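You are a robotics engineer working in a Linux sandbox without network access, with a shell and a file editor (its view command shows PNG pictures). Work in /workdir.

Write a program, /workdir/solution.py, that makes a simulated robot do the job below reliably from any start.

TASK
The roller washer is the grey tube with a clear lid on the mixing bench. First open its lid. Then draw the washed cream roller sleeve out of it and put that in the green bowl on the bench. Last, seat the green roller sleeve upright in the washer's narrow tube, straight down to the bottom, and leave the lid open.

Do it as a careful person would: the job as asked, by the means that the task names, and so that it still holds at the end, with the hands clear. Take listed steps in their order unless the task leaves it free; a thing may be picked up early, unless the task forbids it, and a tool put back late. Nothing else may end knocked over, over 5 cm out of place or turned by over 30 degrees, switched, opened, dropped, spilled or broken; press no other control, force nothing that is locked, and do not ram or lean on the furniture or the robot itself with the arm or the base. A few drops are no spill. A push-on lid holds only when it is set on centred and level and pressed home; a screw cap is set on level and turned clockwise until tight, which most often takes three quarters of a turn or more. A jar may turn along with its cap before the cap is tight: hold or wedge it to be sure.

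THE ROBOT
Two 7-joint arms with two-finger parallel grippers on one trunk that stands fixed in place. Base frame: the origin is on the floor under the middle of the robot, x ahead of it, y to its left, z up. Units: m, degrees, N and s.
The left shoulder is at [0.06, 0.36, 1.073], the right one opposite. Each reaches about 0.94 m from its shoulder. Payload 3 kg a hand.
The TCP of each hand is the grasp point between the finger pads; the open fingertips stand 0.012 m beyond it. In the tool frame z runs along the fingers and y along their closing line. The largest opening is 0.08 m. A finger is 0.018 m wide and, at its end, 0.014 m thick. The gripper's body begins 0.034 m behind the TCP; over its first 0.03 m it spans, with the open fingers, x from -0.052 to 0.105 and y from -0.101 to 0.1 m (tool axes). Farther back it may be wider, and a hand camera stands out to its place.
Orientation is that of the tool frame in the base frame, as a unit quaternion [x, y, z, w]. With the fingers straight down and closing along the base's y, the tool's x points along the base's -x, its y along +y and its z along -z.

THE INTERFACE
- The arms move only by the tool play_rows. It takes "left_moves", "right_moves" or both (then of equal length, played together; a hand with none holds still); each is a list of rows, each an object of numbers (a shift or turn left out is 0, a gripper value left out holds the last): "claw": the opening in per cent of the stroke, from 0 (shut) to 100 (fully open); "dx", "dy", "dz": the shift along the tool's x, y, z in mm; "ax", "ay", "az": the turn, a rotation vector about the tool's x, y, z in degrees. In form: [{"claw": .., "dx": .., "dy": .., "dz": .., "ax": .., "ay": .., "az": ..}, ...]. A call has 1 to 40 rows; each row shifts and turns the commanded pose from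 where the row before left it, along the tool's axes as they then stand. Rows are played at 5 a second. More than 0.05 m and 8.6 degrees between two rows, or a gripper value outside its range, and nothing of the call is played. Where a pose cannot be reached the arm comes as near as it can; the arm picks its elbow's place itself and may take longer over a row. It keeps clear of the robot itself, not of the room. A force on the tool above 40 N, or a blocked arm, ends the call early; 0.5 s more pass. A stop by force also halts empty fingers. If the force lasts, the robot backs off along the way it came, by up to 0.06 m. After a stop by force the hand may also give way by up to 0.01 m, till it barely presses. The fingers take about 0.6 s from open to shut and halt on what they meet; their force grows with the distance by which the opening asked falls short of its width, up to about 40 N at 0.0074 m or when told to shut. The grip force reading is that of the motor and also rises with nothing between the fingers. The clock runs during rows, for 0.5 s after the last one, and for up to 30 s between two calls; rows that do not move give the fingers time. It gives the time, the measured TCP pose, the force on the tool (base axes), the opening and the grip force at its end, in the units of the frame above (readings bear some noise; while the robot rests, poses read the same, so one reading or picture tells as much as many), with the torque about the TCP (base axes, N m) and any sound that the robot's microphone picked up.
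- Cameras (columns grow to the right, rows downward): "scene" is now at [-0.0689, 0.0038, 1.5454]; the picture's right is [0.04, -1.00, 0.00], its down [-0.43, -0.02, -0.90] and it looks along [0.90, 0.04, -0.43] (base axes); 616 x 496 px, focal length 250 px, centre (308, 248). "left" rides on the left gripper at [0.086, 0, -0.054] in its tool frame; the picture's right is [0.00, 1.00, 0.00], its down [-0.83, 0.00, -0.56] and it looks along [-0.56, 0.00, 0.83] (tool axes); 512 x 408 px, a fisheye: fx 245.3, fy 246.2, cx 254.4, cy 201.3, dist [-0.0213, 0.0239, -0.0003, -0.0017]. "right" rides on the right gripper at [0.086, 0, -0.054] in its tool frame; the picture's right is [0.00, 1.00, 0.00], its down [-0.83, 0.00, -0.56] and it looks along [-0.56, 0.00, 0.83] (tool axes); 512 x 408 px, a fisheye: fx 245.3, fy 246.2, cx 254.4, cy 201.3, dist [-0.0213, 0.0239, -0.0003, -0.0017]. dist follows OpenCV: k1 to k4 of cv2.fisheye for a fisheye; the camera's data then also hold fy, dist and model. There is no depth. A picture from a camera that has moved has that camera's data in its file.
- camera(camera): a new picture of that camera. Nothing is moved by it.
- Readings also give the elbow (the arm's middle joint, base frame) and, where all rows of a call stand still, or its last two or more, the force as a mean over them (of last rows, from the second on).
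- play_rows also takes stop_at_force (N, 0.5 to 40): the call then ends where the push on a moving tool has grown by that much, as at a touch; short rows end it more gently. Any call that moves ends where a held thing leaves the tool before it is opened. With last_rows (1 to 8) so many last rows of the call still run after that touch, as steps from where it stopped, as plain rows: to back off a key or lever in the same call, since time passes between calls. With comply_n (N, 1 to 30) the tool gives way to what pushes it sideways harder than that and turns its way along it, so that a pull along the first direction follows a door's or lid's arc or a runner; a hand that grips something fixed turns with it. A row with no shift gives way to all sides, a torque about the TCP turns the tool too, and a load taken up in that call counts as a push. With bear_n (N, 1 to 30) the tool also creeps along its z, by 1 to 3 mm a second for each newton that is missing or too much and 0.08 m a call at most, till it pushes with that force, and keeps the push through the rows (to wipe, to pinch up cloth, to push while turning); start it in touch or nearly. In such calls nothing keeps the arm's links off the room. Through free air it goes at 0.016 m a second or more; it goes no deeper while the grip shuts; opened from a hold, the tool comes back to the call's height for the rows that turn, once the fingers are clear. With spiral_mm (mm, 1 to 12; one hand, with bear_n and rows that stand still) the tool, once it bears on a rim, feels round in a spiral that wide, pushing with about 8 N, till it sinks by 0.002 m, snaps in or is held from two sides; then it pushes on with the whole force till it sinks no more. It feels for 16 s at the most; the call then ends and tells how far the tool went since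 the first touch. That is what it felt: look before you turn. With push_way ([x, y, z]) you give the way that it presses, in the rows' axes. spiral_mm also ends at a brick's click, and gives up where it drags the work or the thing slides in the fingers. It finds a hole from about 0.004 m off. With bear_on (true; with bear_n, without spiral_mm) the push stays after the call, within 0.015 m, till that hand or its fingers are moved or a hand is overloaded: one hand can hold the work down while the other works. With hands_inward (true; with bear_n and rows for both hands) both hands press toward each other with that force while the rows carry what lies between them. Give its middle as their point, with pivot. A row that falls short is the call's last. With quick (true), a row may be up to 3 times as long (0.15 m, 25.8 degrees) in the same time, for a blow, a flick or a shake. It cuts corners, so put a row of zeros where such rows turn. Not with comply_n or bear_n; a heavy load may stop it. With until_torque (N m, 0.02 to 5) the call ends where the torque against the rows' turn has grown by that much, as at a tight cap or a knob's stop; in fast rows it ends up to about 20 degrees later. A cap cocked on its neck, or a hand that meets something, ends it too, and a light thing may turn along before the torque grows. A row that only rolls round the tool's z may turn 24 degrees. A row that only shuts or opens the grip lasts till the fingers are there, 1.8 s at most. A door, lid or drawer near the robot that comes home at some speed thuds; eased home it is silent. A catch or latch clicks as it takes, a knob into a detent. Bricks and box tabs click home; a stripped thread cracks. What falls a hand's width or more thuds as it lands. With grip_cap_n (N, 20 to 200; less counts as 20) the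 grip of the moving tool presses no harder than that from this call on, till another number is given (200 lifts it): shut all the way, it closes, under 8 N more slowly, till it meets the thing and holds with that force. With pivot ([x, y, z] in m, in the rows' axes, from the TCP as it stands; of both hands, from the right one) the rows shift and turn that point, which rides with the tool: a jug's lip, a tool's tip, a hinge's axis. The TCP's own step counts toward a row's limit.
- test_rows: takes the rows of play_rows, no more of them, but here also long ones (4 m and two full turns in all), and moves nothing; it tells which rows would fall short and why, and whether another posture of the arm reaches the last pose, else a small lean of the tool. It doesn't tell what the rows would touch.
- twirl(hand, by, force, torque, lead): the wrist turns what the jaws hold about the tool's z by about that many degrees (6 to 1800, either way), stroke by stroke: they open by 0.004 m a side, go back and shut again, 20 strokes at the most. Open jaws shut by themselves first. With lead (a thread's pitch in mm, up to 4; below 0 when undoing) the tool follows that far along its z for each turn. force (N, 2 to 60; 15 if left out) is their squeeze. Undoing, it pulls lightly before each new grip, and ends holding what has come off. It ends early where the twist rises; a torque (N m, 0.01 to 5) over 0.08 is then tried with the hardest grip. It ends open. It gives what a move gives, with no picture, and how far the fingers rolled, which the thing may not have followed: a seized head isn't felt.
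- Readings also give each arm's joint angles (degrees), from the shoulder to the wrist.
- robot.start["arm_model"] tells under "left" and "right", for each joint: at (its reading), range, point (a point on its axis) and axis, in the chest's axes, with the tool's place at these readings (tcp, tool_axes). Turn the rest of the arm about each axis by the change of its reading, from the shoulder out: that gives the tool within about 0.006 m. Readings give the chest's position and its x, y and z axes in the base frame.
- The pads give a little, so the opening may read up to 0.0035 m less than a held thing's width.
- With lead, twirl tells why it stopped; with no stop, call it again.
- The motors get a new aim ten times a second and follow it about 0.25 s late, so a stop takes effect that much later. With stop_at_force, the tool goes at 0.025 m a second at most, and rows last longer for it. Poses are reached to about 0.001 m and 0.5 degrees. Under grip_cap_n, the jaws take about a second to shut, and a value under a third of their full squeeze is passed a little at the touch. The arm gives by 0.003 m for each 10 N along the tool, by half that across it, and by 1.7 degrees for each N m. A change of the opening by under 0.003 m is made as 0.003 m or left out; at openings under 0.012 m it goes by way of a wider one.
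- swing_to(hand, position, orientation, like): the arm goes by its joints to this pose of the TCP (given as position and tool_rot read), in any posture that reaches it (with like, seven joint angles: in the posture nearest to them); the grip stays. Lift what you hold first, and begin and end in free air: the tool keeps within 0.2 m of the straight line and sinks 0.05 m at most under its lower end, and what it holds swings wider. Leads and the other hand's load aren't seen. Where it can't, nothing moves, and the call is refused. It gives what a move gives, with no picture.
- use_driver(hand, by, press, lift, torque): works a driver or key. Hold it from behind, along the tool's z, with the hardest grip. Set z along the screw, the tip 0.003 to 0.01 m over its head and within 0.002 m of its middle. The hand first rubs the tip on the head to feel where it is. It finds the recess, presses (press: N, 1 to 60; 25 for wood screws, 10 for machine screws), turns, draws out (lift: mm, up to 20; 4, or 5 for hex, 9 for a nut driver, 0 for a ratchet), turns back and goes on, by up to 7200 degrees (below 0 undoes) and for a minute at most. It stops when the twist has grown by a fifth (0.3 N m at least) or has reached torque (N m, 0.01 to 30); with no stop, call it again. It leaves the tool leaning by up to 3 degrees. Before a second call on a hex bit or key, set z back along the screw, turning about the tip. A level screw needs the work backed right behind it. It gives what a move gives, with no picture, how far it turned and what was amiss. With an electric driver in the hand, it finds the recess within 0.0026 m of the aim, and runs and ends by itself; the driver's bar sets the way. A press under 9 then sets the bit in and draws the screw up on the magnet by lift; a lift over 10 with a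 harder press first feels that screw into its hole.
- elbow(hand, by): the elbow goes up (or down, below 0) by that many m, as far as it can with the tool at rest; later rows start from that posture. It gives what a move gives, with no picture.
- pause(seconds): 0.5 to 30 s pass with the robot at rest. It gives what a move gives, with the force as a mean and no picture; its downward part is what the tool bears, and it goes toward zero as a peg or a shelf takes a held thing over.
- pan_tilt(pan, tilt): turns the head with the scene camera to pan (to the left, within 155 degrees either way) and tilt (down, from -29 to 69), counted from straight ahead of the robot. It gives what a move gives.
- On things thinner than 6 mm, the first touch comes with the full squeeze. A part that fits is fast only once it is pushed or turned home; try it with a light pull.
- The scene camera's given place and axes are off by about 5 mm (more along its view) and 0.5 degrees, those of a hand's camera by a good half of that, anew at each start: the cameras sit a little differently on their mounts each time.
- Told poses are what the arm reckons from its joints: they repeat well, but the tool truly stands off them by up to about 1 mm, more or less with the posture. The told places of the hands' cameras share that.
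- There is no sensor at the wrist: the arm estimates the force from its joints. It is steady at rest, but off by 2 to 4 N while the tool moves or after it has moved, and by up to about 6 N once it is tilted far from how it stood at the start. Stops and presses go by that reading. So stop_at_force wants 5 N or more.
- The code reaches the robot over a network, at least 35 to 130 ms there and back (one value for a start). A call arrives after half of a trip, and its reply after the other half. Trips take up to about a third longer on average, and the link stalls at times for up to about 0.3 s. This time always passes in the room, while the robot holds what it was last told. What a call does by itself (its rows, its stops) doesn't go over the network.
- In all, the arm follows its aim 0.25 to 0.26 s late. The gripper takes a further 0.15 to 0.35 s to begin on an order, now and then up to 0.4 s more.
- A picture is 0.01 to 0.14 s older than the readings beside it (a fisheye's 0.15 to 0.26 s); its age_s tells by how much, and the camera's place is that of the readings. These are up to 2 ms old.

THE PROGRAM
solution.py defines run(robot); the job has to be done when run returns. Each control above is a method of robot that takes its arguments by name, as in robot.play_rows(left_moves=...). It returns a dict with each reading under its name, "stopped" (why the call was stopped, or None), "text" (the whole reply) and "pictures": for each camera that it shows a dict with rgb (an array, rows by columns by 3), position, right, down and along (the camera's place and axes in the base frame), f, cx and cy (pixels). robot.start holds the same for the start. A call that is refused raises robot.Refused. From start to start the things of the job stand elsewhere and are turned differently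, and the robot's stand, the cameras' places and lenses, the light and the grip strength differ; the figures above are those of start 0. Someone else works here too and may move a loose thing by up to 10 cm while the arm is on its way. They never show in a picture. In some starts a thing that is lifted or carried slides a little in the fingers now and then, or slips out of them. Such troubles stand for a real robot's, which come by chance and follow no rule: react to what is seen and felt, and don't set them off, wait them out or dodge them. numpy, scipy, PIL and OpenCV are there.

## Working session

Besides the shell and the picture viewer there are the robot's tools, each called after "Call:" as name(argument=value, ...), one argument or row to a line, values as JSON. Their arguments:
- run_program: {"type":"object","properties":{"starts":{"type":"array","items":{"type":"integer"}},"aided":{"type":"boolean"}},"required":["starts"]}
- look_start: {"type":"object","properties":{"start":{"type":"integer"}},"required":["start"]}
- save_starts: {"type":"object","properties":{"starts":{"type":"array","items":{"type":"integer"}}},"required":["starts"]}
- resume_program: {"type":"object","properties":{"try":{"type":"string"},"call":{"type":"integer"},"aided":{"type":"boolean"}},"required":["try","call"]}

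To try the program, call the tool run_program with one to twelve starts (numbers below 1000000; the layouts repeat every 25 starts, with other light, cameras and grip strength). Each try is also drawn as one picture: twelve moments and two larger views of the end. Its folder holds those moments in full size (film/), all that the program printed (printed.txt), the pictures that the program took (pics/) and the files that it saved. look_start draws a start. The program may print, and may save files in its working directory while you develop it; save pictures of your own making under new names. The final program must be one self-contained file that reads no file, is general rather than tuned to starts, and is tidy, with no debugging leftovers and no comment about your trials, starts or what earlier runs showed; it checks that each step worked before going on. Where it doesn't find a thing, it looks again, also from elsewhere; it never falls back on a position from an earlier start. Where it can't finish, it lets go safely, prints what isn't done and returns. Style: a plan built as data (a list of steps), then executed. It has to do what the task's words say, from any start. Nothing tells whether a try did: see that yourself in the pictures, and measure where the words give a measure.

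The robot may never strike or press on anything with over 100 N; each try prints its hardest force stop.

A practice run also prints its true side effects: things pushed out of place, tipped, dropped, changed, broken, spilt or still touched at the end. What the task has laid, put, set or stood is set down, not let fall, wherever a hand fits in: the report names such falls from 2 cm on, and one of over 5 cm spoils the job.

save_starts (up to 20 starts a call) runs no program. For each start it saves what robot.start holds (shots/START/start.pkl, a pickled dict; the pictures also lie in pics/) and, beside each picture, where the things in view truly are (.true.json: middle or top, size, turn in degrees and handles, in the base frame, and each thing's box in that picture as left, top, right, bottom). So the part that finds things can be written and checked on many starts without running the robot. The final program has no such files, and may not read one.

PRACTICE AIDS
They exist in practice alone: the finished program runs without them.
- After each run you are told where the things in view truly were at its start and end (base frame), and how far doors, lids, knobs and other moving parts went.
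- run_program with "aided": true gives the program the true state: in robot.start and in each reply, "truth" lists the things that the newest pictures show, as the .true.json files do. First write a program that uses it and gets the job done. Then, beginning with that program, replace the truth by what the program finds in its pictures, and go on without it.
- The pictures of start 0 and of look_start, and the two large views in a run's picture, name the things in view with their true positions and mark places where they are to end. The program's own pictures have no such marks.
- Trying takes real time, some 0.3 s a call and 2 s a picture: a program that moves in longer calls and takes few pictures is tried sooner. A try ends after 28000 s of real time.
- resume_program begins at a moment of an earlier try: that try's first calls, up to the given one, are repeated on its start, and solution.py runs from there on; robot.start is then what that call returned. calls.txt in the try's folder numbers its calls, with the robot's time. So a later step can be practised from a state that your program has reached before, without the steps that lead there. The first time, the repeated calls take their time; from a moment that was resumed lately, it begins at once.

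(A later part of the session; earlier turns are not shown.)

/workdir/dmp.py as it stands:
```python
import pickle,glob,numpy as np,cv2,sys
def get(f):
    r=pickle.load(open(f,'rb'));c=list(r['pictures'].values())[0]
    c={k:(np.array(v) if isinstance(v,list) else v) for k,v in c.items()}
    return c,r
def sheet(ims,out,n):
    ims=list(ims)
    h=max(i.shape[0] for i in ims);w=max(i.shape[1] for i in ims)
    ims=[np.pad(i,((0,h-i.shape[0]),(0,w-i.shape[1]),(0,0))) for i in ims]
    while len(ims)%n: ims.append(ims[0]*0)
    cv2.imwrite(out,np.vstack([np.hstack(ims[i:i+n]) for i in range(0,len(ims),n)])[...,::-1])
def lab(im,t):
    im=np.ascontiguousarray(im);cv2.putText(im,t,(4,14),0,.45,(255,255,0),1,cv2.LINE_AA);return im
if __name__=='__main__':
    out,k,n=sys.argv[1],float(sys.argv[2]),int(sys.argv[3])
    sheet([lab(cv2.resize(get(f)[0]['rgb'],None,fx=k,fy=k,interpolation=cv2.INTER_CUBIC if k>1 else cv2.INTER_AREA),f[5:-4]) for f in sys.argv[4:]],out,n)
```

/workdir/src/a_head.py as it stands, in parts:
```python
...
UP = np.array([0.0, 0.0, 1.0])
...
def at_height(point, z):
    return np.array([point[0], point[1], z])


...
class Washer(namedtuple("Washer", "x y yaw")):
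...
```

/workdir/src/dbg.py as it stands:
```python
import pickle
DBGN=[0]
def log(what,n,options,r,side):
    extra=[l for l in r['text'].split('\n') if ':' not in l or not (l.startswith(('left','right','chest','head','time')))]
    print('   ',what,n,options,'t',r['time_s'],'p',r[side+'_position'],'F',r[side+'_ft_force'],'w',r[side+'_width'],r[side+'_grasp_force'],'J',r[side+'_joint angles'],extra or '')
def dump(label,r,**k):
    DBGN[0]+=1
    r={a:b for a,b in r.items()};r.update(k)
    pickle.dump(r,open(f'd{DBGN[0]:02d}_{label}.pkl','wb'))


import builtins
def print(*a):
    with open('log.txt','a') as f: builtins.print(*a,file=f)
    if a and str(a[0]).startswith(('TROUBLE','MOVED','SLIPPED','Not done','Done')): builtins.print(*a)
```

```bash
cd /workdir; for s in 25 28 37 38; do echo == $s; grep -B5 -A2 -m1 '^SLIPPED' runs/009_start$s/log.txt | sed 's/ J \[[^]]*\]//' | cut -c1-200; done; for s in 25 26 27 28 29 30 32 34 36 37 38 39; do echo -n "$s: "; grep -E 'INHAND (up|hover|down)' runs/009_start$s/log.txt | sed -E 's/INHAND //; s/\[0\.[0-9]+, .*//; s/ +/ /g' | tr '\n' ' '; grep -m1 "grip_cap_n': 200} .* w 0.05" runs/009_start$s/log.txt | sed -E 's/.* w (.*) J.*/\1/'; done
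```

```text
== 25
    play 1 {'grip_cap_n': 200} t 76.0 p [0.6354, -0.3319, 0.9215] F [-0.5, -1.0, 0.2] w 0.0532 43.2 
    play 3 {} t 77.1 p [0.6349, -0.3317, 0.9521] F [-0.1, -0.1, -1.7] w 0.0532 43.0 
INHAND lift [-0.1  0.1  0.1] 0 [0.635, -0.332, 0.91]
carry 1.1880855612560743 20.852603708996757
    play 4 {} t 78.6 p [0.6354, -0.3326, 1.02] F [-0.7, -1.4, -1.4] w 0.0329 0.1 ['stopped in row 4 (right hand): the held thing left the tool; the commanded pose is now the measured one']
SLIPPED
INHAND slip [-27.3  -5.1  94.2] 0 [0.633, -0.327, 0.88]
    play 1 {'grip_cap_n': 200} t 80.2 p [0.6354, -0.3324, 1.0199] F [-1.1, -1.2, -1.2] w 0.0799 0.0 
== 28
    play 1 {'grip_cap_n': 200} t 55.6 p [0.78, -0.2102, 0.9578] F [-0.9, -0.4, 0.1] w 0.0536 23.1 
    play 3 {} t 56.7 p [0.7798, -0.211, 0.9877] F [1.3, -0.3, -3.0] w 0.0536 23.1 
INHAND lift [ 0.2 -0.9 -0.2] 1 [0.78, -0.21, 0.946]
carry 1.3458518288617123 21.640833678658872
    play 5 {} t 58.4 p [0.7793, -0.2098, 1.0614] F [0.9, -0.2, -1.3] w 0.0271 0.0 ['stopped in row 4 (right hand): the held thing left the tool; the commanded pose is now the measured one']
SLIPPED
INHAND slip [-39.4  -6.6  95.6] 0 [0.779, -0.203, 0.916]
    play 1 {'grip_cap_n': 200} t 60.0 p [0.7792, -0.2098, 1.0612] F [1.6, -0.7, -3.0] w 0.08 0.1 
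== 37
    play 4 {} t 50.4 p [0.7912, -0.1563, 1.0501] F [0.3, -0.3, -0.7] w 0.08 0.1 
    play 2 {} t 51.5 p [0.7912, -0.1562, 1.0179] F [0.0, 0.4, 0.5] w 0.08 0.2 
    play 6 {'stop_at_force': 8} t 54.5 p [0.791, -0.1563, 0.9588] F [1.1, 0.7, 0.6] w 0.08 0.1 
    play 1 {'grip_cap_n': 200} t 56.4 p [0.7909, -0.1563, 0.9588] F [1.1, 0.8, 0.4] w 0.0534 37.9 
    play 2 {} t 58.4 p [0.791, -0.1535, 0.993] F [0.3, 0.5, 0.3] w 0.0 29.0 ['stopped in row 2 (right hand): the held thing left the tool; the commanded pose is now the measured one']
SLIPPED
INHAND slip [-12.6   3.2  32.7] 0 [0.792, -0.157, 0.916]
    play 1 {'grip_cap_n': 200} t 59.8 p [0.791, -0.1533, 0.9934] F [0.2, 0.5, 0.3] w 0.0797 0.1 
== 38
    play 1 {'grip_cap_n': 200} t 55.9 p [0.7798, 0.1404, 0.9588] F [0.1, -0.8, 4.2] w 0.053 41.0 
    play 2 {} t 57.0 p [0.7801, 0.1398, 0.9897] F [-1.5, -1.8, 5.6] w 0.0434 1.8 
INHAND lift [ 2.5  0.4 30.4] 9 [0.789, 0.135, 0.919]
carry 0.5206515769561658 21.64085355404934
    play 5 {} t 58.5 p [0.7802, 0.1394, 0.9956] F [-0.3, -1.7, 3.5] w 0.0 29.7 ['stopped in row 1 (left hand): the held thing left the tool; the commanded pose is now the measured one']
SLIPPED
INHAND slip [-9.4  0.2 36.4] 0 [0.78, 0.139, 0.916]
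    play 1 {'grip_cap_n': 200} t 60.0 p [0.7802, 0.1395, 0.9957] F [-0.5, -1.6, 3.6] w 0.08 0.1 
25: up [-0. 0.3 -0. ] 0  hover [-0.4 0.4 -0.4] 10  down [ 0.1 -0.1 -0.3] 0  up [ 0.9 -0.4 -0.2] 0  hover [ 0.7 -0.4 -0. ] 1  down [ 0.3 -0. -0.3] 0  0.0532 43.0
26: up [ 0.1 -0.6 -0.3] 1  hover [ 0.2 -0.5 -0. ] 1  down [ 0.5 -0.2 0.3] 1  up [ 0.6 -0.7 -1.1] 0  hover [ 0.5 -1.8 -0.7] 0  down [ 0.5 -1.1 -0.7] 0  0.0532 31.6
27: up [-0.4 -0.1 0.2] 0  hover [-0.5 -0.1 -0.5] 0  down [-1.2 -0.7 -0.1] 0  up [ 0.2 -0.4 0.1] 0  hover [ 0.5 -1.1 -0.3] 0  down [ 0.1 -0.2 -0.1] 0  0.053 40.1
28: up [-0.1 -0.5 -0.3] 0  hover [-0.2 -0.1 -0. ] 0  down [ 0.2 -0.2 0.1] 0  up [-0.5 0.4 0.4] 0  hover [ 0.3 -0.1 1.2] 0  down [-0.5 -0.6 0.7] 0  0.0536 23.1
29: up [-0.5 0.7 0.5] 0  hover [-85.4 140.4 82.1] 0  down [-60. 140.6 -11.4] 0  up [-0.4 0.4 -0.3] 0  hover [-123. -67.4 105.3] 0  down [-94.8 -67.7 11.9] 0  0.0534 24.6
30: up [-0.6 0.2 0.2] 0  hover [ 0. -0.2 0.1] 0  down [-0.6 0.2 -0. ] 0  up [-1.6 -0.6 -0.8] 1  hover [-0.7 0.4 -0.2] 0  down [-1.3 0.1 -0.1] 0  0.0532 27.9
32: up [0.1 0.7 0.8] 1  hover [-0.4 -0.4 1.2] 0  down [0.5 0.2 0.3] 8  up [-0. -0.2 0.8] 1  hover [-0.5 -0.1 1.2] 1  down [-0.5 -0.3 0.9] 0  0.0531 33.7
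34: up [-0.2 0.1 0.4] 0  hover [-0.1 0.2 0.6] 0  down [-0.1 0.1 0.4] 8  up [-0. -0.3 -1.5] 1  hover [-0.3 -0.6 -0.3] 0  down [-0.3 -0.3 -0.1] 1  0.0534 38.7
36: up [-0.6 -0.3 0. ] 0  hover [-0.1 -0.8 0.2] 1  down [-0.2 -0.7 -0.4] 8  up [-1. -1. -0.5] 0  hover [-1.3 -0.2 0.2] 0  down [-0.8 0.4 0.1] 0  0.0533 27.2
37: up [ 0.1 -0. 0.7] 1  hover [ 0.2 -0.5 0.6] 1  down [ 0.2 -0.7 0.7] 8  up [1. 0.3 0.3] 0  hover [-0.2 0.6 0.7] 1  down [0.4 0.7 0.3] 1  0.0534 37.9
38: up [-1. 0.6 -0.5] 0  hover [-0.7 0.6 -0.6] 0  down [-0.7 0.1 0.1] 0  up [ 0.3 0.3 -0.1] 1  hover [ 0.5 0.1 -0.1] 1  down [ 0.1 -0.1 0.3] 0  0.053 41.0
39: up [ 0.3 -0.3 0.1] 0  hover [0.6 0.4 0.9] 0  down [ 0.7 0.1 -0.3] 8  up [0.1 0.4 0.9] 0  hover [ 0.3 -0.4 0.5] 1  down [-0.6 -0.7 0.7] 0  0.0534 23.0
```

```bash
cd /workdir && cat > src/d_truth.py <<'E'
Sleeve = namedtuple("Sleeve", "centre axis")


class Eyes:
    held = None

    def __init__(self, robot):
        self.robot = robot
        self.T = {}
        self.note(robot.start, None)

    def note(self, r, hand):
        S = []
        for t in r.get('truth') or []:
            if t['name'] == 'used roller sleeve':
                S.append(t)
            else:
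                self.T[t['name']] = t
        for t in S:
            c = np.array(t['centre'])
            if 'cream' not in self.T or 'green' not in self.T:
                k = 'cream' if c[2] > .9 else 'green'
            elif self.held:
                other = 'green' if self.held == 'cream' else 'cream'
                k = other if np.linalg.norm(c - self.T[other]['centre']) < .01 else self.held
            else:
                k = min(('cream', 'green'), key=lambda k: np.linalg.norm((c - self.T[k]['centre']) * [1, 1, 3]))
            self.T[k] = t

    def look(self, hand, label, camera=None):
        r = self.robot.camera(camera=camera or hand.side)
        self.note(r, hand)
        dump(label, r, T=dict(self.T), side=hand.side, reading={k: v for k, v in hand.reply.items() if k != "pictures"})
        return r

    def washer(self):
        h = self.T['roller washer lid']['pivot']
        return Washer(h[0] - .054, h[1], 0.)

    def bowl(self):
        return at_height(self.T['plaster bowl']['centre'], 0)

    def sleeve(self, k):
        return Sleeve(np.array(self.T[k]['centre']), UP)

    def lid(self):
        return self.T['roller washer lid']['now']


E
cat src/a_head.py src/dbg.py src/b_plan.py src/c_hand.py src/d_truth.py src/e_job0.py > solution.py; rm runs/009_start29/d1[4-9]* runs/009_start29/d2*; python dmp.py v/a.png 0.75 4 runs/009_start{25,26,27,28,29,30,32,34,36,37,38,39}/d03*
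```

```text
(no output)
```

View /workdir/v/a.png

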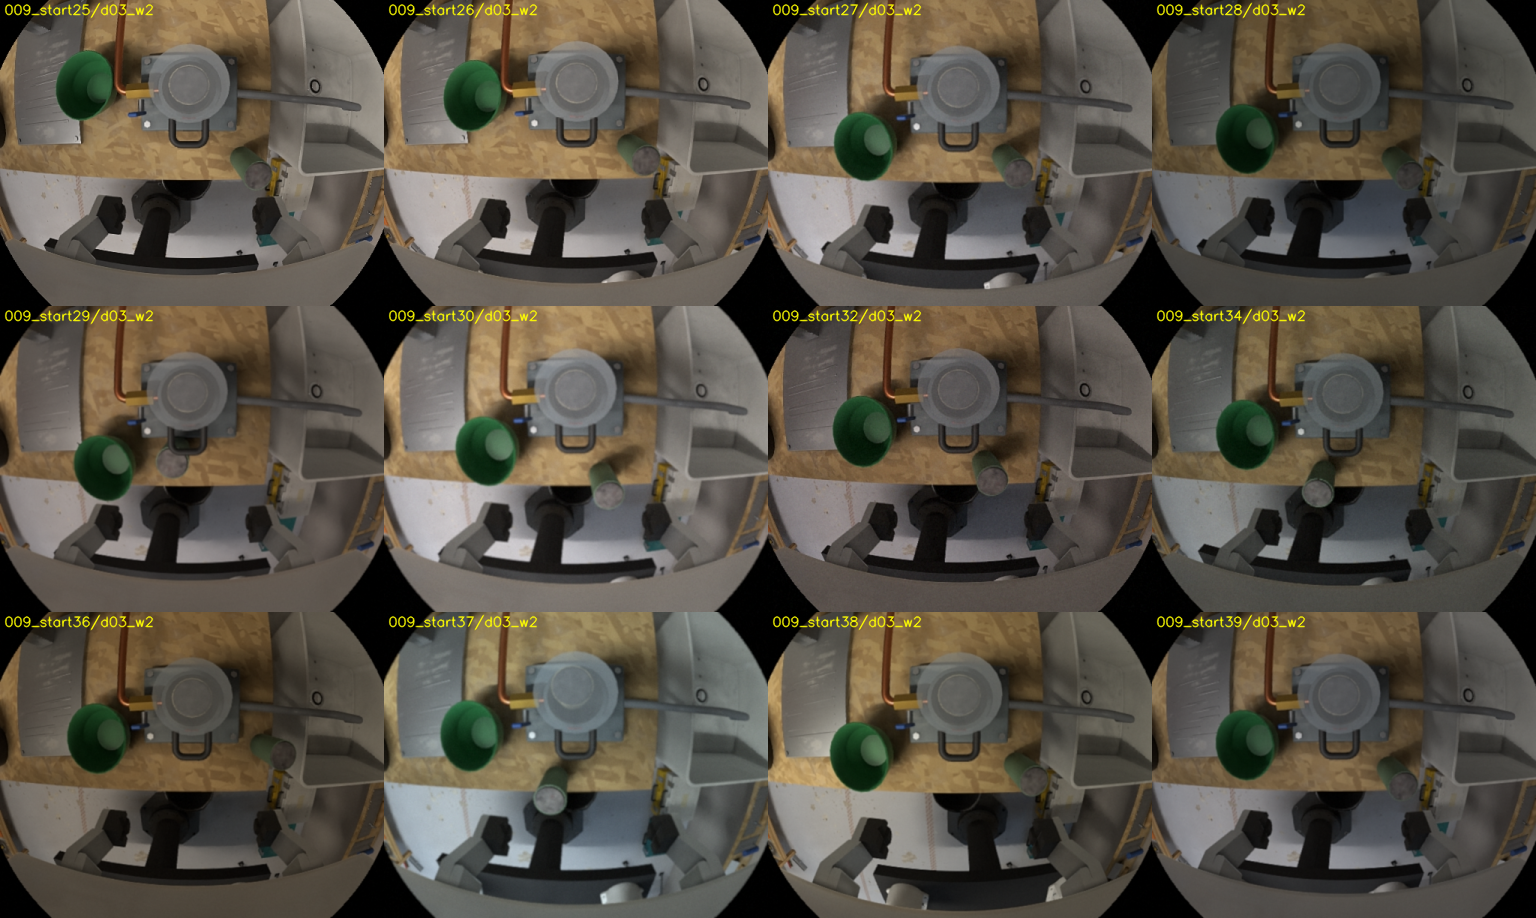

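Call:
run_program(
  starts=[31,40,41,42,43,44,45,46,47,48,49],
  aided=true,
)

```text
start 31: the program ran to its end; ended at 90 s after 77 calls; force stops 0; side effects: none; picture: runs/010_start31/film.png
truly, at the start (base frame, m): roller washer lid middle [0.773, -0.21, 0.977], turned to -0.0 degrees (shut 0.0, open 120.0); used roller sleeve middle [0.78, -0.21, 0.916], turned 90.0 degrees; plaster bowl middle [0.906, -0.001, 0.863], turned 9.0 degrees; used roller sleeve middle [0.652, -0.178, 0.88], turned 161.0 degrees; water doser start button middle [0.836, 0.095, 1.22], slid to -0.0 (shut 0.0, open 0.004); water doser amount dial middle [0.832, 0.265, 1.205], turned to 0.0 degrees (shut 0.0, open 180.0); water doser stopcock middle [0.882, 0.03, 1.171], turned to -0.0 degrees (shut 0.0, open 90.0)
truly, at the end (base frame, m): roller washer lid middle [0.896, -0.21, 0.974], turned to 117.3 degrees (shut 0.0, open 120.0); used roller sleeve middle [0.907, 0.001, 0.884], turned 111.0 degrees; plaster bowl middle [0.906, -0.001, 0.863], turned 8.0 degrees; used roller sleeve middle [0.78, -0.21, 0.916], turned 163.0 degrees; water doser stopcock middle [0.882, 0.03, 1.171], turned to -0.0 degrees (shut 0.0, open 90.0); roller washer water valve middle [0.743, -0.125, 0.917], turned to -0.0 degrees (shut 0.0, open 90.0); water doser start button middle [0.836, 0.095, 1.22], slid to -0.0 (shut 0.0, open 0.004); water doser amount dial middle [0.832, 0.265, 1.205], turned to 0.0 degrees (shut 0.0, open 180.0)
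truly, parts that move: roller washer lid turns from 0 (shut) to 120 (open) degrees: -0 at the start, -0 to 117.3 on the way, 117.3 at the end; water doser start button slides from 0 (shut) to 4 (open) mm: -0 at the start, -0 to -0 on the way, -0 at the end; water doser amount dial turns from 0 (shut) to 180 (open) degrees: 0 at the start, 0 to 0 on the way, 0 at the end; water doser stopcock turns from 0 (shut) to 90 (open) degrees: -0 at the start, -0 to -0 on the way, -0 at the end; roller washer water valve turns from 0 (shut) to 90 (open) degrees: -0 at the start, -0 to -0 on the way, -0 at the end; roller washer flow wheel turns from 0 (shut) to 360 (open) degrees: 0 at the start, 0 to 0 on the way, 0 at the end

start 40: the program ran to its end; ended at 102 s after 79 calls; force stops 0; side effects: none; picture: runs/010_start40/film.png
truly, at the start (base frame, m): roller washer lid middle [0.773, -0.21, 0.977], turned to -0.0 degrees (shut 0.0, open 120.0); used roller sleeve middle [0.776, -0.201, 0.916], turned 21.0 degrees; plaster bowl middle [0.632, -0.014, 0.863], turned 92.0 degrees; used roller sleeve middle [0.646, -0.298, 0.88], turned 144.0 degrees; water doser start button middle [0.836, 0.095, 1.22], slid to -0.0 (shut 0.0, open 0.004); water doser amount dial middle [0.832, 0.265, 1.205], turned to 0.0 degrees (shut 0.0, open 180.0); water doser stopcock middle [0.882, 0.03, 1.171], turned to -0.0 degrees (shut 0.0, open 90.0); roller washer water valve middle [0.743, -0.125, 0.917], turned to -0.0 degrees (shut 0.0, open 90.0)
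truly, at the end (base frame, m): roller washer lid middle [0.897, -0.21, 0.973], turned to 118.3 degrees (shut 0.0, open 120.0); used roller sleeve middle [0.632, -0.014, 0.884], turned 59.0 degrees; plaster bowl middle [0.632, -0.014, 0.863], turned 92.0 degrees; used roller sleeve middle [0.778, -0.209, 0.916], turned 157.0 degrees; water doser stopcock middle [0.882, 0.03, 1.171], turned to -0.0 degrees (shut 0.0, open 90.0); roller washer water valve middle [0.743, -0.125, 0.917], turned to -0.0 degrees (shut 0.0, open 90.0); water doser start button middle [0.836, 0.095, 1.22], slid to -0.0 (shut 0.0, open 0.004); roller washer flow wheel middle [0.729, -0.21, 0.89], turned to 0.0 degrees (shut 0.0, open 360.0); water doser amount dial middle [0.832, 0.265, 1.205], turned to 0.0 degrees (shut 0.0, open 180.0)
truly, parts that move: roller washer lid turns from 0 (shut) to 120 (open) degrees: -0 at the start, -0 to 118.3 on the way, 118.3 at the end; water doser start button slides from 0 (shut) to 4 (open) mm: -0 at the start, -0 to -0 on the way, -0 at the end; water doser amount dial turns from 0 (shut) to 180 (open) degrees: 0 at the start, 0 to 0 on the way, 0 at the end; water doser stopcock turns from 0 (shut) to 90 (open) degrees: -0 at the start, -0 to -0 on the way, -0 at the end; roller washer water valve turns from 0 (shut) to 90 (open) degrees: -0 at the start, -0 to -0 on the way, -0 at the end; roller washer flow wheel turns from 0 (shut) to 360 (open) degrees: 0 at the start, 0 to 0 on the way, 0 at the end

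start 41: the program ran to its end; ended at 11 s after 7 calls; force stops 0; side effects: none; picture: runs/010_start41/film.png
truly, at the start (base frame, m): roller washer lid middle [0.824, -0.01, 0.977], turned to -0.0 degrees (shut 0.0, open 120.0); used roller sleeve middle [0.842, -0.005, 0.916], turned 109.0 degrees; plaster bowl middle [0.721, 0.15, 0.863], turned -84.0 degrees; used roller sleeve middle [0.66, 0.012, 0.88], turned -64.0 degrees; water doser start button middle [0.886, 0.295, 1.22], slid to -0.0 (shut 0.0, open 0.004)
truly, at the end (base frame, m): roller washer lid middle [0.824, -0.01, 0.977], turned to -0.0 degrees (shut 0.0, open 120.0); used roller sleeve middle [0.842, -0.005, 0.916], turned 109.0 degrees; plaster bowl middle [0.721, 0.15, 0.863], turned -84.0 degrees; used roller sleeve middle [0.66, 0.012, 0.88], turned -64.0 degrees; roller washer water valve middle [0.793, 0.075, 0.917], turned to -0.0 degrees (shut 0.0, open 90.0); roller washer flow wheel middle [0.78, -0.01, 0.89], turned to 0.0 degrees (shut 0.0, open 360.0); water doser stopcock middle [0.932, 0.23, 1.171], turned to -0.0 degrees (shut 0.0, open 90.0); water doser start button middle [0.886, 0.295, 1.22], slid to -0.0 (shut 0.0, open 0.004)
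truly, parts that move: roller washer lid turns from 0 (shut) to 120 (open) degrees: -0 at the start, -0 to -0 on the way, -0 at the end; water doser start button slides from 0 (shut) to 4 (open) mm: -0 at the start, -0 to -0 on the way, -0 at the end; roller washer water valve turns from 0 (shut) to 90 (open) degrees: -0 at the start, -0 to -0 on the way, -0 at the end; water doser stopcock turns from 0 (shut) to 90 (open) degrees: -0 at the start, -0 to -0 on the way, -0 at the end; roller washer flow wheel turns from 0 (shut) to 360 (open) degrees: 0 at the start, 0 to 0 on the way, 0 at the end
TROUBLE the right arm fell 0.014 m short of a pose

start 42: the program ran to its end; ended at 98 s after 80 calls; force stops 0; side effects: none; picture: runs/010_start42/film.png
truly, at the start (base frame, m): roller washer lid middle [0.774, -0.21, 0.977], turned to -0.0 degrees (shut 0.0, open 120.0); used roller sleeve middle [0.78, -0.21, 0.916], turned 90.0 degrees; plaster bowl middle [0.737, 0.001, 0.863], turned 90.0 degrees; used roller sleeve middle [0.614, -0.102, 0.88], turned 115.0 degrees; water doser start button middle [0.836, 0.095, 1.22], slid to -0.0 (shut 0.0, open 0.004); water doser amount dial middle [0.832, 0.265, 1.205], turned to 0.0 degrees (shut 0.0, open 180.0); water doser stopcock middle [0.882, 0.03, 1.171], turned to -0.0 degrees (shut 0.0, open 90.0); roller washer water valve middle [0.743, -0.125, 0.917], turned to -0.0 degrees (shut 0.0, open 90.0)
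truly, at the end (base frame, m): roller washer lid middle [0.897, -0.21, 0.974], turned to 117.2 degrees (shut 0.0, open 120.0); used roller sleeve middle [0.736, 0.001, 0.884], turned 117.0 degrees; plaster bowl middle [0.737, 0.001, 0.863], turned 90.0 degrees; used roller sleeve middle [0.78, -0.211, 0.916], turned 110.0 degrees; water doser stopcock middle [0.882, 0.03, 1.171], turned to -0.0 degrees (shut 0.0, open 90.0); roller washer water valve middle [0.743, -0.125, 0.917], turned to -0.0 degrees (shut 0.0, open 90.0); water doser start button middle [0.836, 0.095, 1.22], slid to -0.0 (shut 0.0, open 0.004); water doser amount dial middle [0.832, 0.265, 1.205], turned to 0.0 degrees (shut 0.0, open 180.0)
truly, parts that move: roller washer lid turns from 0 (shut) to 120 (open) degrees: -0 at the start, -0 to 117.2 on the way, 117.2 at the end; water doser start button slides from 0 (shut) to 4 (open) mm: -0 at the start, -0 to -0 on the way, -0 at the end; water doser amount dial turns from 0 (shut) to 180 (open) degrees: 0 at the start, 0 to 0 on the way, 0 at the end; water doser stopcock turns from 0 (shut) to 90 (open) degrees: -0 at the start, -0 to -0 on the way, -0 at the end; roller washer water valve turns from 0 (shut) to 90 (open) degrees: -0 at the start, -0 to -0 on the way, -0 at the end; roller washer flow wheel turns from 0 (shut) to 360 (open) degrees: 0 at the start, 0 to 0 on the way, 0 at the end

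start 43: the program ran to its end; ended at 115 s after 97 calls; force stops 0; side effects: none; picture: runs/010_start43/film.png
truly, at the start (base frame, m): roller washer lid middle [0.774, -0.16, 0.977], turned to -0.0 degrees (shut 0.0, open 120.0); used roller sleeve middle [0.78, -0.16, 0.916], turned 90.0 degrees; plaster bowl middle [0.737, 0.051, 0.863], turned 90.0 degrees; used roller sleeve middle [0.604, -0.264, 0.88], turned 96.0 degrees; water doser amount dial middle [0.832, 0.315, 1.205], turned to 0.0 degrees (shut 0.0, open 180.0); water doser stopcock middle [0.882, 0.08, 1.171], turned to -0.0 degrees (shut 0.0, open 90.0)
truly, at the end (base frame, m): roller washer lid middle [0.897, -0.16, 0.974], turned to 117.2 degrees (shut 0.0, open 120.0); used roller sleeve middle [0.735, 0.051, 0.884], turned 105.0 degrees; plaster bowl middle [0.737, 0.051, 0.863], turned 90.0 degrees; used roller sleeve middle [0.78, -0.159, 0.916], turned 106.0 degrees; water doser stopcock middle [0.882, 0.08, 1.171], turned to -0.0 degrees (shut 0.0, open 90.0); roller washer water valve middle [0.743, -0.075, 0.917], turned to -0.0 degrees (shut 0.0, open 90.0); water doser amount dial middle [0.832, 0.315, 1.205], turned to 0.0 degrees (shut 0.0, open 180.0)
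truly, parts that move: roller washer lid turns from 0 (shut) to 120 (open) degrees: -0 at the start, -0 to 117.2 on the way, 117.2 at the end; water doser amount dial turns from 0 (shut) to 180 (open) degrees: 0 at the start, 0 to 0 on the way, 0 at the end; water doser stopcock turns from 0 (shut) to 90 (open) degrees: -0 at the start, -0 to -0 on the way, -0 at the end; roller washer water valve turns from 0 (shut) to 90 (open) degrees: -0 at the start, -0 to -0 on the way, -0 at the end; roller washer flow wheel turns from 0 (shut) to 360 (open) degrees: 0 at the start, 0 to 0 on the way, 0 at the end
SLIPPED
SLIPPED to [0.607, -0.273, 0.88] 0

start 44: the program ran to its end; ended at 93 s after 77 calls; force stops 0; side effects: none; picture: runs/010_start44/film.png
truly, at the start (base frame, m): roller washer lid middle [0.773, -0.21, 0.977], turned to -0.0 degrees (shut 0.0, open 120.0); used roller sleeve middle [0.78, -0.21, 0.916], turned 90.0 degrees; plaster bowl middle [0.661, -0.012, 0.863], turned -6.0 degrees; used roller sleeve middle [0.608, -0.147, 0.88], turned 9.0 degrees; water doser start button middle [0.836, 0.095, 1.22], slid to -0.0 (shut 0.0, open 0.004); water doser amount dial middle [0.832, 0.265, 1.205], turned to 0.0 degrees (shut 0.0, open 180.0); water doser stopcock middle [0.882, 0.03, 1.171], turned to -0.0 degrees (shut 0.0, open 90.0)
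truly, at the end (base frame, m): roller washer lid middle [0.897, -0.21, 0.974], turned to 117.4 degrees (shut 0.0, open 120.0); used roller sleeve middle [0.662, -0.013, 0.884], turned 118.0 degrees; plaster bowl middle [0.661, -0.012, 0.863], turned -6.0 degrees; used roller sleeve middle [0.78, -0.21, 0.916], turned 8.0 degrees; water doser stopcock middle [0.882, 0.03, 1.171], turned to -0.0 degrees (shut 0.0, open 90.0); roller washer water valve middle [0.743, -0.125, 0.917], turned to -0.0 degrees (shut 0.0, open 90.0); water doser start button middle [0.836, 0.095, 1.22], slid to -0.0 (shut 0.0, open 0.004); water doser amount dial middle [0.832, 0.265, 1.205], turned to 0.0 degrees (shut 0.0, open 180.0)
truly, parts that move: roller washer lid turns from 0 (shut) to 120 (open) degrees: -0 at the start, -0 to 117.4 on the way, 117.4 at the end; water doser start button slides from 0 (shut) to 4 (open) mm: -0 at the start, -0 to -0 on the way, -0 at the end; water doser amount dial turns from 0 (shut) to 180 (open) degrees: 0 at the start, 0 to 0 on the way, 0 at the end; water doser stopcock turns from 0 (shut) to 90 (open) degrees: -0 at the start, -0 to -0 on the way, -0 at the end; roller washer water valve turns from 0 (shut) to 90 (open) degrees: -0 at the start, -0 to -0 on the way, -0 at the end; roller washer flow wheel turns from 0 (shut) to 360 (open) degrees: 0 at the start, 0 to 0 on the way, 0 at the end

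start 45: the program ran to its end; ended at 117 s after 94 calls; force stops 0; side effects: none; picture: runs/010_start45/film.png
truly, at the start (base frame, m): roller washer lid middle [0.773, -0.21, 0.977], turned to -0.0 degrees (shut 0.0, open 120.0); used roller sleeve middle [0.78, -0.21, 0.916], turned 90.0 degrees; plaster bowl middle [0.795, -0.001, 0.863], turned 2.0 degrees; used roller sleeve middle [0.649, -0.262, 0.88], turned 156.0 degrees; water doser start button middle [0.836, 0.095, 1.22], slid to -0.0 (shut 0.0, open 0.004); water doser stopcock middle [0.882, 0.03, 1.171], turned to -0.0 degrees (shut 0.0, open 90.0); roller washer water valve middle [0.743, -0.125, 0.917], turned to -0.0 degrees (shut 0.0, open 90.0); water doser amount dial middle [0.832, 0.265, 1.205], turned to 0.0 degrees (shut 0.0, open 180.0)
truly, at the end (base frame, m): roller washer lid middle [0.897, -0.21, 0.973], turned to 118.1 degrees (shut 0.0, open 120.0); used roller sleeve middle [0.794, -0.002, 0.884], turned 114.0 degrees; plaster bowl middle [0.795, -0.001, 0.863], turned 2.0 degrees; used roller sleeve middle [0.779, -0.212, 0.916], turned 174.0 degrees; water doser stopcock middle [0.882, 0.03, 1.171], turned to -0.0 degrees (shut 0.0, open 90.0); roller washer water valve middle [0.743, -0.125, 0.917], turned to -0.0 degrees (shut 0.0, open 90.0); water doser start button middle [0.836, 0.095, 1.22], slid to -0.0 (shut 0.0, open 0.004); water doser amount dial middle [0.832, 0.265, 1.205], turned to 0.0 degrees (shut 0.0, open 180.0)
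truly, parts that move: roller washer lid turns from 0 (shut) to 120 (open) degrees: -0 at the start, -0 to 118.1 on the way, 118.1 at the end; water doser start button slides from 0 (shut) to 4 (open) mm: -0 at the start, -0 to -0 on the way, -0 at the end; water doser stopcock turns from 0 (shut) to 90 (open) degrees: -0 at the start, -0 to -0 on the way, -0 at the end; roller washer water valve turns from 0 (shut) to 90 (open) degrees: -0 at the start, -0 to -0 on the way, -0 at the end; water doser amount dial turns from 0 (shut) to 180 (open) degrees: 0 at the start, 0 to 0 on the way, 0 at the end; roller washer flow wheel turns from 0 (shut) to 360 (open) degrees: 0 at the start, 0 to 0 on the way, 0 at the end
SLIPPED
SLIPPED to [0.649, -0.268, 0.88] 0

start 46: the program ran to its end; ended at 100 s after 79 calls; force stops 0; side effects: none; picture: runs/010_start46/film.png
truly, at the start (base frame, m): roller washer lid middle [0.773, -0.21, 0.977], turned to -0.0 degrees (shut 0.0, open 120.0); used roller sleeve middle [0.78, -0.21, 0.916], turned 90.0 degrees; plaster bowl middle [0.702, -0.02, 0.863], turned 90.0 degrees; used roller sleeve middle [0.642, -0.181, 0.88], turned 37.0 degrees; water doser start button middle [0.836, 0.095, 1.22], slid to -0.0 (shut 0.0, open 0.004); water doser amount dial middle [0.832, 0.265, 1.205], turned to 0.0 degrees (shut 0.0, open 180.0); water doser stopcock middle [0.882, 0.03, 1.171], turned to -0.0 degrees (shut 0.0, open 90.0)
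truly, at the end (base frame, m): roller washer lid middle [0.897, -0.21, 0.973], turned to 117.9 degrees (shut 0.0, open 120.0); used roller sleeve middle [0.702, -0.021, 0.884], turned 84.0 degrees; plaster bowl middle [0.702, -0.02, 0.863], turned 90.0 degrees; used roller sleeve middle [0.78, -0.21, 0.916], turned 39.0 degrees; water doser stopcock middle [0.882, 0.03, 1.171], turned to -0.0 degrees (shut 0.0, open 90.0); roller washer water valve middle [0.743, -0.125, 0.917], turned to -0.0 degrees (shut 0.0, open 90.0); water doser start button middle [0.836, 0.095, 1.22], slid to -0.0 (shut 0.0, open 0.004); water doser amount dial middle [0.832, 0.265, 1.205], turned to 0.0 degrees (shut 0.0, open 180.0)
truly, parts that move: roller washer lid turns from 0 (shut) to 120 (open) degrees: -0 at the start, -0 to 117.9 on the way, 117.9 at the end; water doser start button slides from 0 (shut) to 4 (open) mm: -0 at the start, -0 to -0 on the way, -0 at the end; water doser amount dial turns from 0 (shut) to 180 (open) degrees: 0 at the start, 0 to 0 on the way, 0 at the end; water doser stopcock turns from 0 (shut) to 90 (open) degrees: -0 at the start, -0 to -0 on the way, -0 at the end; roller washer water valve turns from 0 (shut) to 90 (open) degrees: -0 at the start, -0 to -0 on the way, -0 at the end; roller washer flow wheel turns from 0 (shut) to 360 (open) degrees: 0 at the start, 0 to 0 on the way, 0 at the end

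start 47: the program ran to its end; ended at 97 s after 79 calls; force stops 0; side effects: none; picture: runs/010_start47/film.png
truly, at the start (base frame, m): roller washer lid middle [0.773, -0.16, 0.977], turned to -0.0 degrees (shut 0.0, open 120.0); used roller sleeve middle [0.78, -0.16, 0.916], turned 90.0 degrees; plaster bowl middle [0.737, 0.053, 0.863], turned 90.0 degrees; used roller sleeve middle [0.62, 0.141, 0.88], turned -27.0 degrees; water doser start button middle [0.836, 0.145, 1.22], slid to -0.0 (shut 0.0, open 0.004); water doser amount dial middle [0.832, 0.315, 1.205], turned to 0.0 degrees (shut 0.0, open 180.0); water doser stopcock middle [0.882, 0.08, 1.171], turned to -0.0 degrees (shut 0.0, open 90.0); roller washer water valve middle [0.743, -0.075, 0.917], turned to -0.0 degrees (shut 0.0, open 90.0)
truly, at the end (base frame, m): roller washer lid middle [0.897, -0.16, 0.974], turned to 117.5 degrees (shut 0.0, open 120.0); used roller sleeve middle [0.736, 0.054, 0.884], turned 98.0 degrees; plaster bowl middle [0.737, 0.053, 0.863], turned 90.0 degrees; used roller sleeve middle [0.779, -0.16, 0.916], turned -46.0 degrees; water doser stopcock middle [0.882, 0.08, 1.171], turned to -0.0 degrees (shut 0.0, open 90.0); roller washer water valve middle [0.743, -0.075, 0.917], turned to -0.0 degrees (shut 0.0, open 90.0); water doser start button middle [0.836, 0.145, 1.22], slid to -0.0 (shut 0.0, open 0.004); water doser amount dial middle [0.832, 0.315, 1.205], turned to 0.0 degrees (shut 0.0, open 180.0)
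truly, parts that move: roller washer lid turns from 0 (shut) to 120 (open) degrees: -0 at the start, -0 to 117.5 on the way, 117.5 at the end; water doser start button slides from 0 (shut) to 4 (open) mm: -0 at the start, -0 to -0 on the way, -0 at the end; water doser amount dial turns from 0 (shut) to 180 (open) degrees: 0 at the start, 0 to 0 on the way, 0 at the end; water doser stopcock turns from 0 (shut) to 90 (open) degrees: -0 at the start, -0 to -0 on the way, -0 at the end; roller washer water valve turns from 0 (shut) to 90 (open) degrees: -0 at the start, -0 to -0 on the way, -0 at the end; roller washer flow wheel turns from 0 (shut) to 360 (open) degrees: 0 at the start, 0 to 0 on the way, 0 at the end

start 48: the program ran to its end; ended at 94 s after 78 calls; force stops 0; side effects: none; picture: runs/010_start48/film.png
truly, at the start (base frame, m): roller washer lid middle [0.773, -0.26, 0.977], turned to -0.0 degrees (shut 0.0, open 120.0); used roller sleeve middle [0.788, -0.263, 0.916], turned 14.0 degrees; plaster bowl middle [0.669, -0.057, 0.863], turned 88.0 degrees; used roller sleeve middle [0.601, -0.17, 0.88], turned -86.0 degrees; water doser start button middle [0.836, 0.045, 1.22], slid to -0.0 (shut 0.0, open 0.004); water doser amount dial middle [0.832, 0.215, 1.205], turned to 0.0 degrees (shut 0.0, open 180.0); water doser stopcock middle [0.882, -0.02, 1.171], turned to -0.0 degrees (shut 0.0, open 90.0)
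truly, at the end (base frame, m): roller washer lid middle [0.897, -0.26, 0.974], turned to 117.5 degrees (shut 0.0, open 120.0); used roller sleeve middle [0.668, -0.056, 0.884], turned 43.0 degrees; plaster bowl middle [0.669, -0.057, 0.863], turned 88.0 degrees; used roller sleeve middle [0.779, -0.26, 0.916], turned -129.0 degrees; water doser stopcock middle [0.882, -0.02, 1.171], turned to -0.0 degrees (shut 0.0, open 90.0); roller washer water valve middle [0.743, -0.175, 0.917], turned to -0.0 degrees (shut 0.0, open 90.0); water doser start button middle [0.836, 0.045, 1.22], slid to -0.0 (shut 0.0, open 0.004)
truly, parts that move: roller washer lid turns from 0 (shut) to 120 (open) degrees: -0 at the start, -0 to 117.5 on the way, 117.5 at the end; water doser start button slides from 0 (shut) to 4 (open) mm: -0 at the start, -0 to -0 on the way, -0 at the end; water doser amount dial turns from 0 (shut) to 180 (open) degrees: 0 at the start, 0 to 0 on the way, 0 at the end; water doser stopcock turns from 0 (shut) to 90 (open) degrees: -0 at the start, -0 to -0 on the way, -0 at the end; roller washer water valve turns from 0 (shut) to 90 (open) degrees: -0 at the start, -0 to -0 on the way, -0 at the end; roller washer flow wheel turns from 0 (shut) to 360 (open) degrees: 0 at the start, 0 to 0 on the way, 0 at the end

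start 49: the program ran to its end; ended at 98 s after 79 calls; force stops 0; side effects: none; picture: runs/010_start49/film.png
truly, at the start (base frame, m): roller washer lid middle [0.773, -0.16, 0.977], turned to -0.0 degrees (shut 0.0, open 120.0); used roller sleeve middle [0.78, -0.16, 0.916], turned 90.0 degrees; plaster bowl middle [0.737, 0.05, 0.863], turned 90.0 degrees; used roller sleeve middle [0.618, 0.023, 0.88], turned 45.0 degrees; water doser start button middle [0.836, 0.145, 1.22], slid to -0.0 (shut 0.0, open 0.004); water doser amount dial middle [0.832, 0.315, 1.205], turned to 0.0 degrees (shut 0.0, open 180.0); water doser stopcock middle [0.882, 0.08, 1.171], turned to -0.0 degrees (shut 0.0, open 90.0); roller washer water valve middle [0.743, -0.075, 0.917], turned to -0.0 degrees (shut 0.0, open 90.0)
truly, at the end (base frame, m): roller washer lid middle [0.896, -0.16, 0.974], turned to 117.3 degrees (shut 0.0, open 120.0); used roller sleeve middle [0.736, 0.05, 0.884], turned 106.0 degrees; plaster bowl middle [0.737, 0.05, 0.863], turned 90.0 degrees; used roller sleeve middle [0.78, -0.161, 0.916], turned 34.0 degrees; water doser stopcock middle [0.882, 0.08, 1.171], turned to -0.0 degrees (shut 0.0, open 90.0); roller washer water valve middle [0.743, -0.075, 0.917], turned to -0.0 degrees (shut 0.0, open 90.0); water doser start button middle [0.836, 0.145, 1.22], slid to -0.0 (shut 0.0, open 0.004); water doser amount dial middle [0.832, 0.315, 1.205], turned to 0.0 degrees (shut 0.0, open 180.0)
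truly, parts that move: roller washer lid turns from 0 (shut) to 120 (open) degrees: -0 at the start, -0 to 117.3 on the way, 117.3 at the end; water doser start button slides from 0 (shut) to 4 (open) mm: -0 at the start, -0 to -0 on the way, -0 at the end; water doser amount dial turns from 0 (shut) to 180 (open) degrees: 0 at the start, 0 to 0 on the way, 0 at the end; water doser stopcock turns from 0 (shut) to 90 (open) degrees: -0 at the start, -0 to -0 on the way, -0 at the end; roller washer water valve turns from 0 (shut) to 90 (open) degrees: -0 at the start, -0 to -0 on the way, -0 at the end; roller washer flow wheel turns from 0 (shut) to 360 (open) degrees: 0 at the start, 0 to 0 on the way, 0 at the end
```

```bash
cd /workdir && python dmp.py v/a.png 0.75 5 $(for s in 009_start28 009_start37 010_start47 010_start44; do ls runs/$s/*_creamlift.pkl | tail -1; ls runs/$s/*_creamhover.pkl | tail -1; ls runs/$s/*_greenhigh.pkl | tail -1; ls runs/$s/*_greenover.pkl | tail -1;  ls runs/$s/*_greenhover.pkl | tail -1; done)
```

```text
(no output)
```

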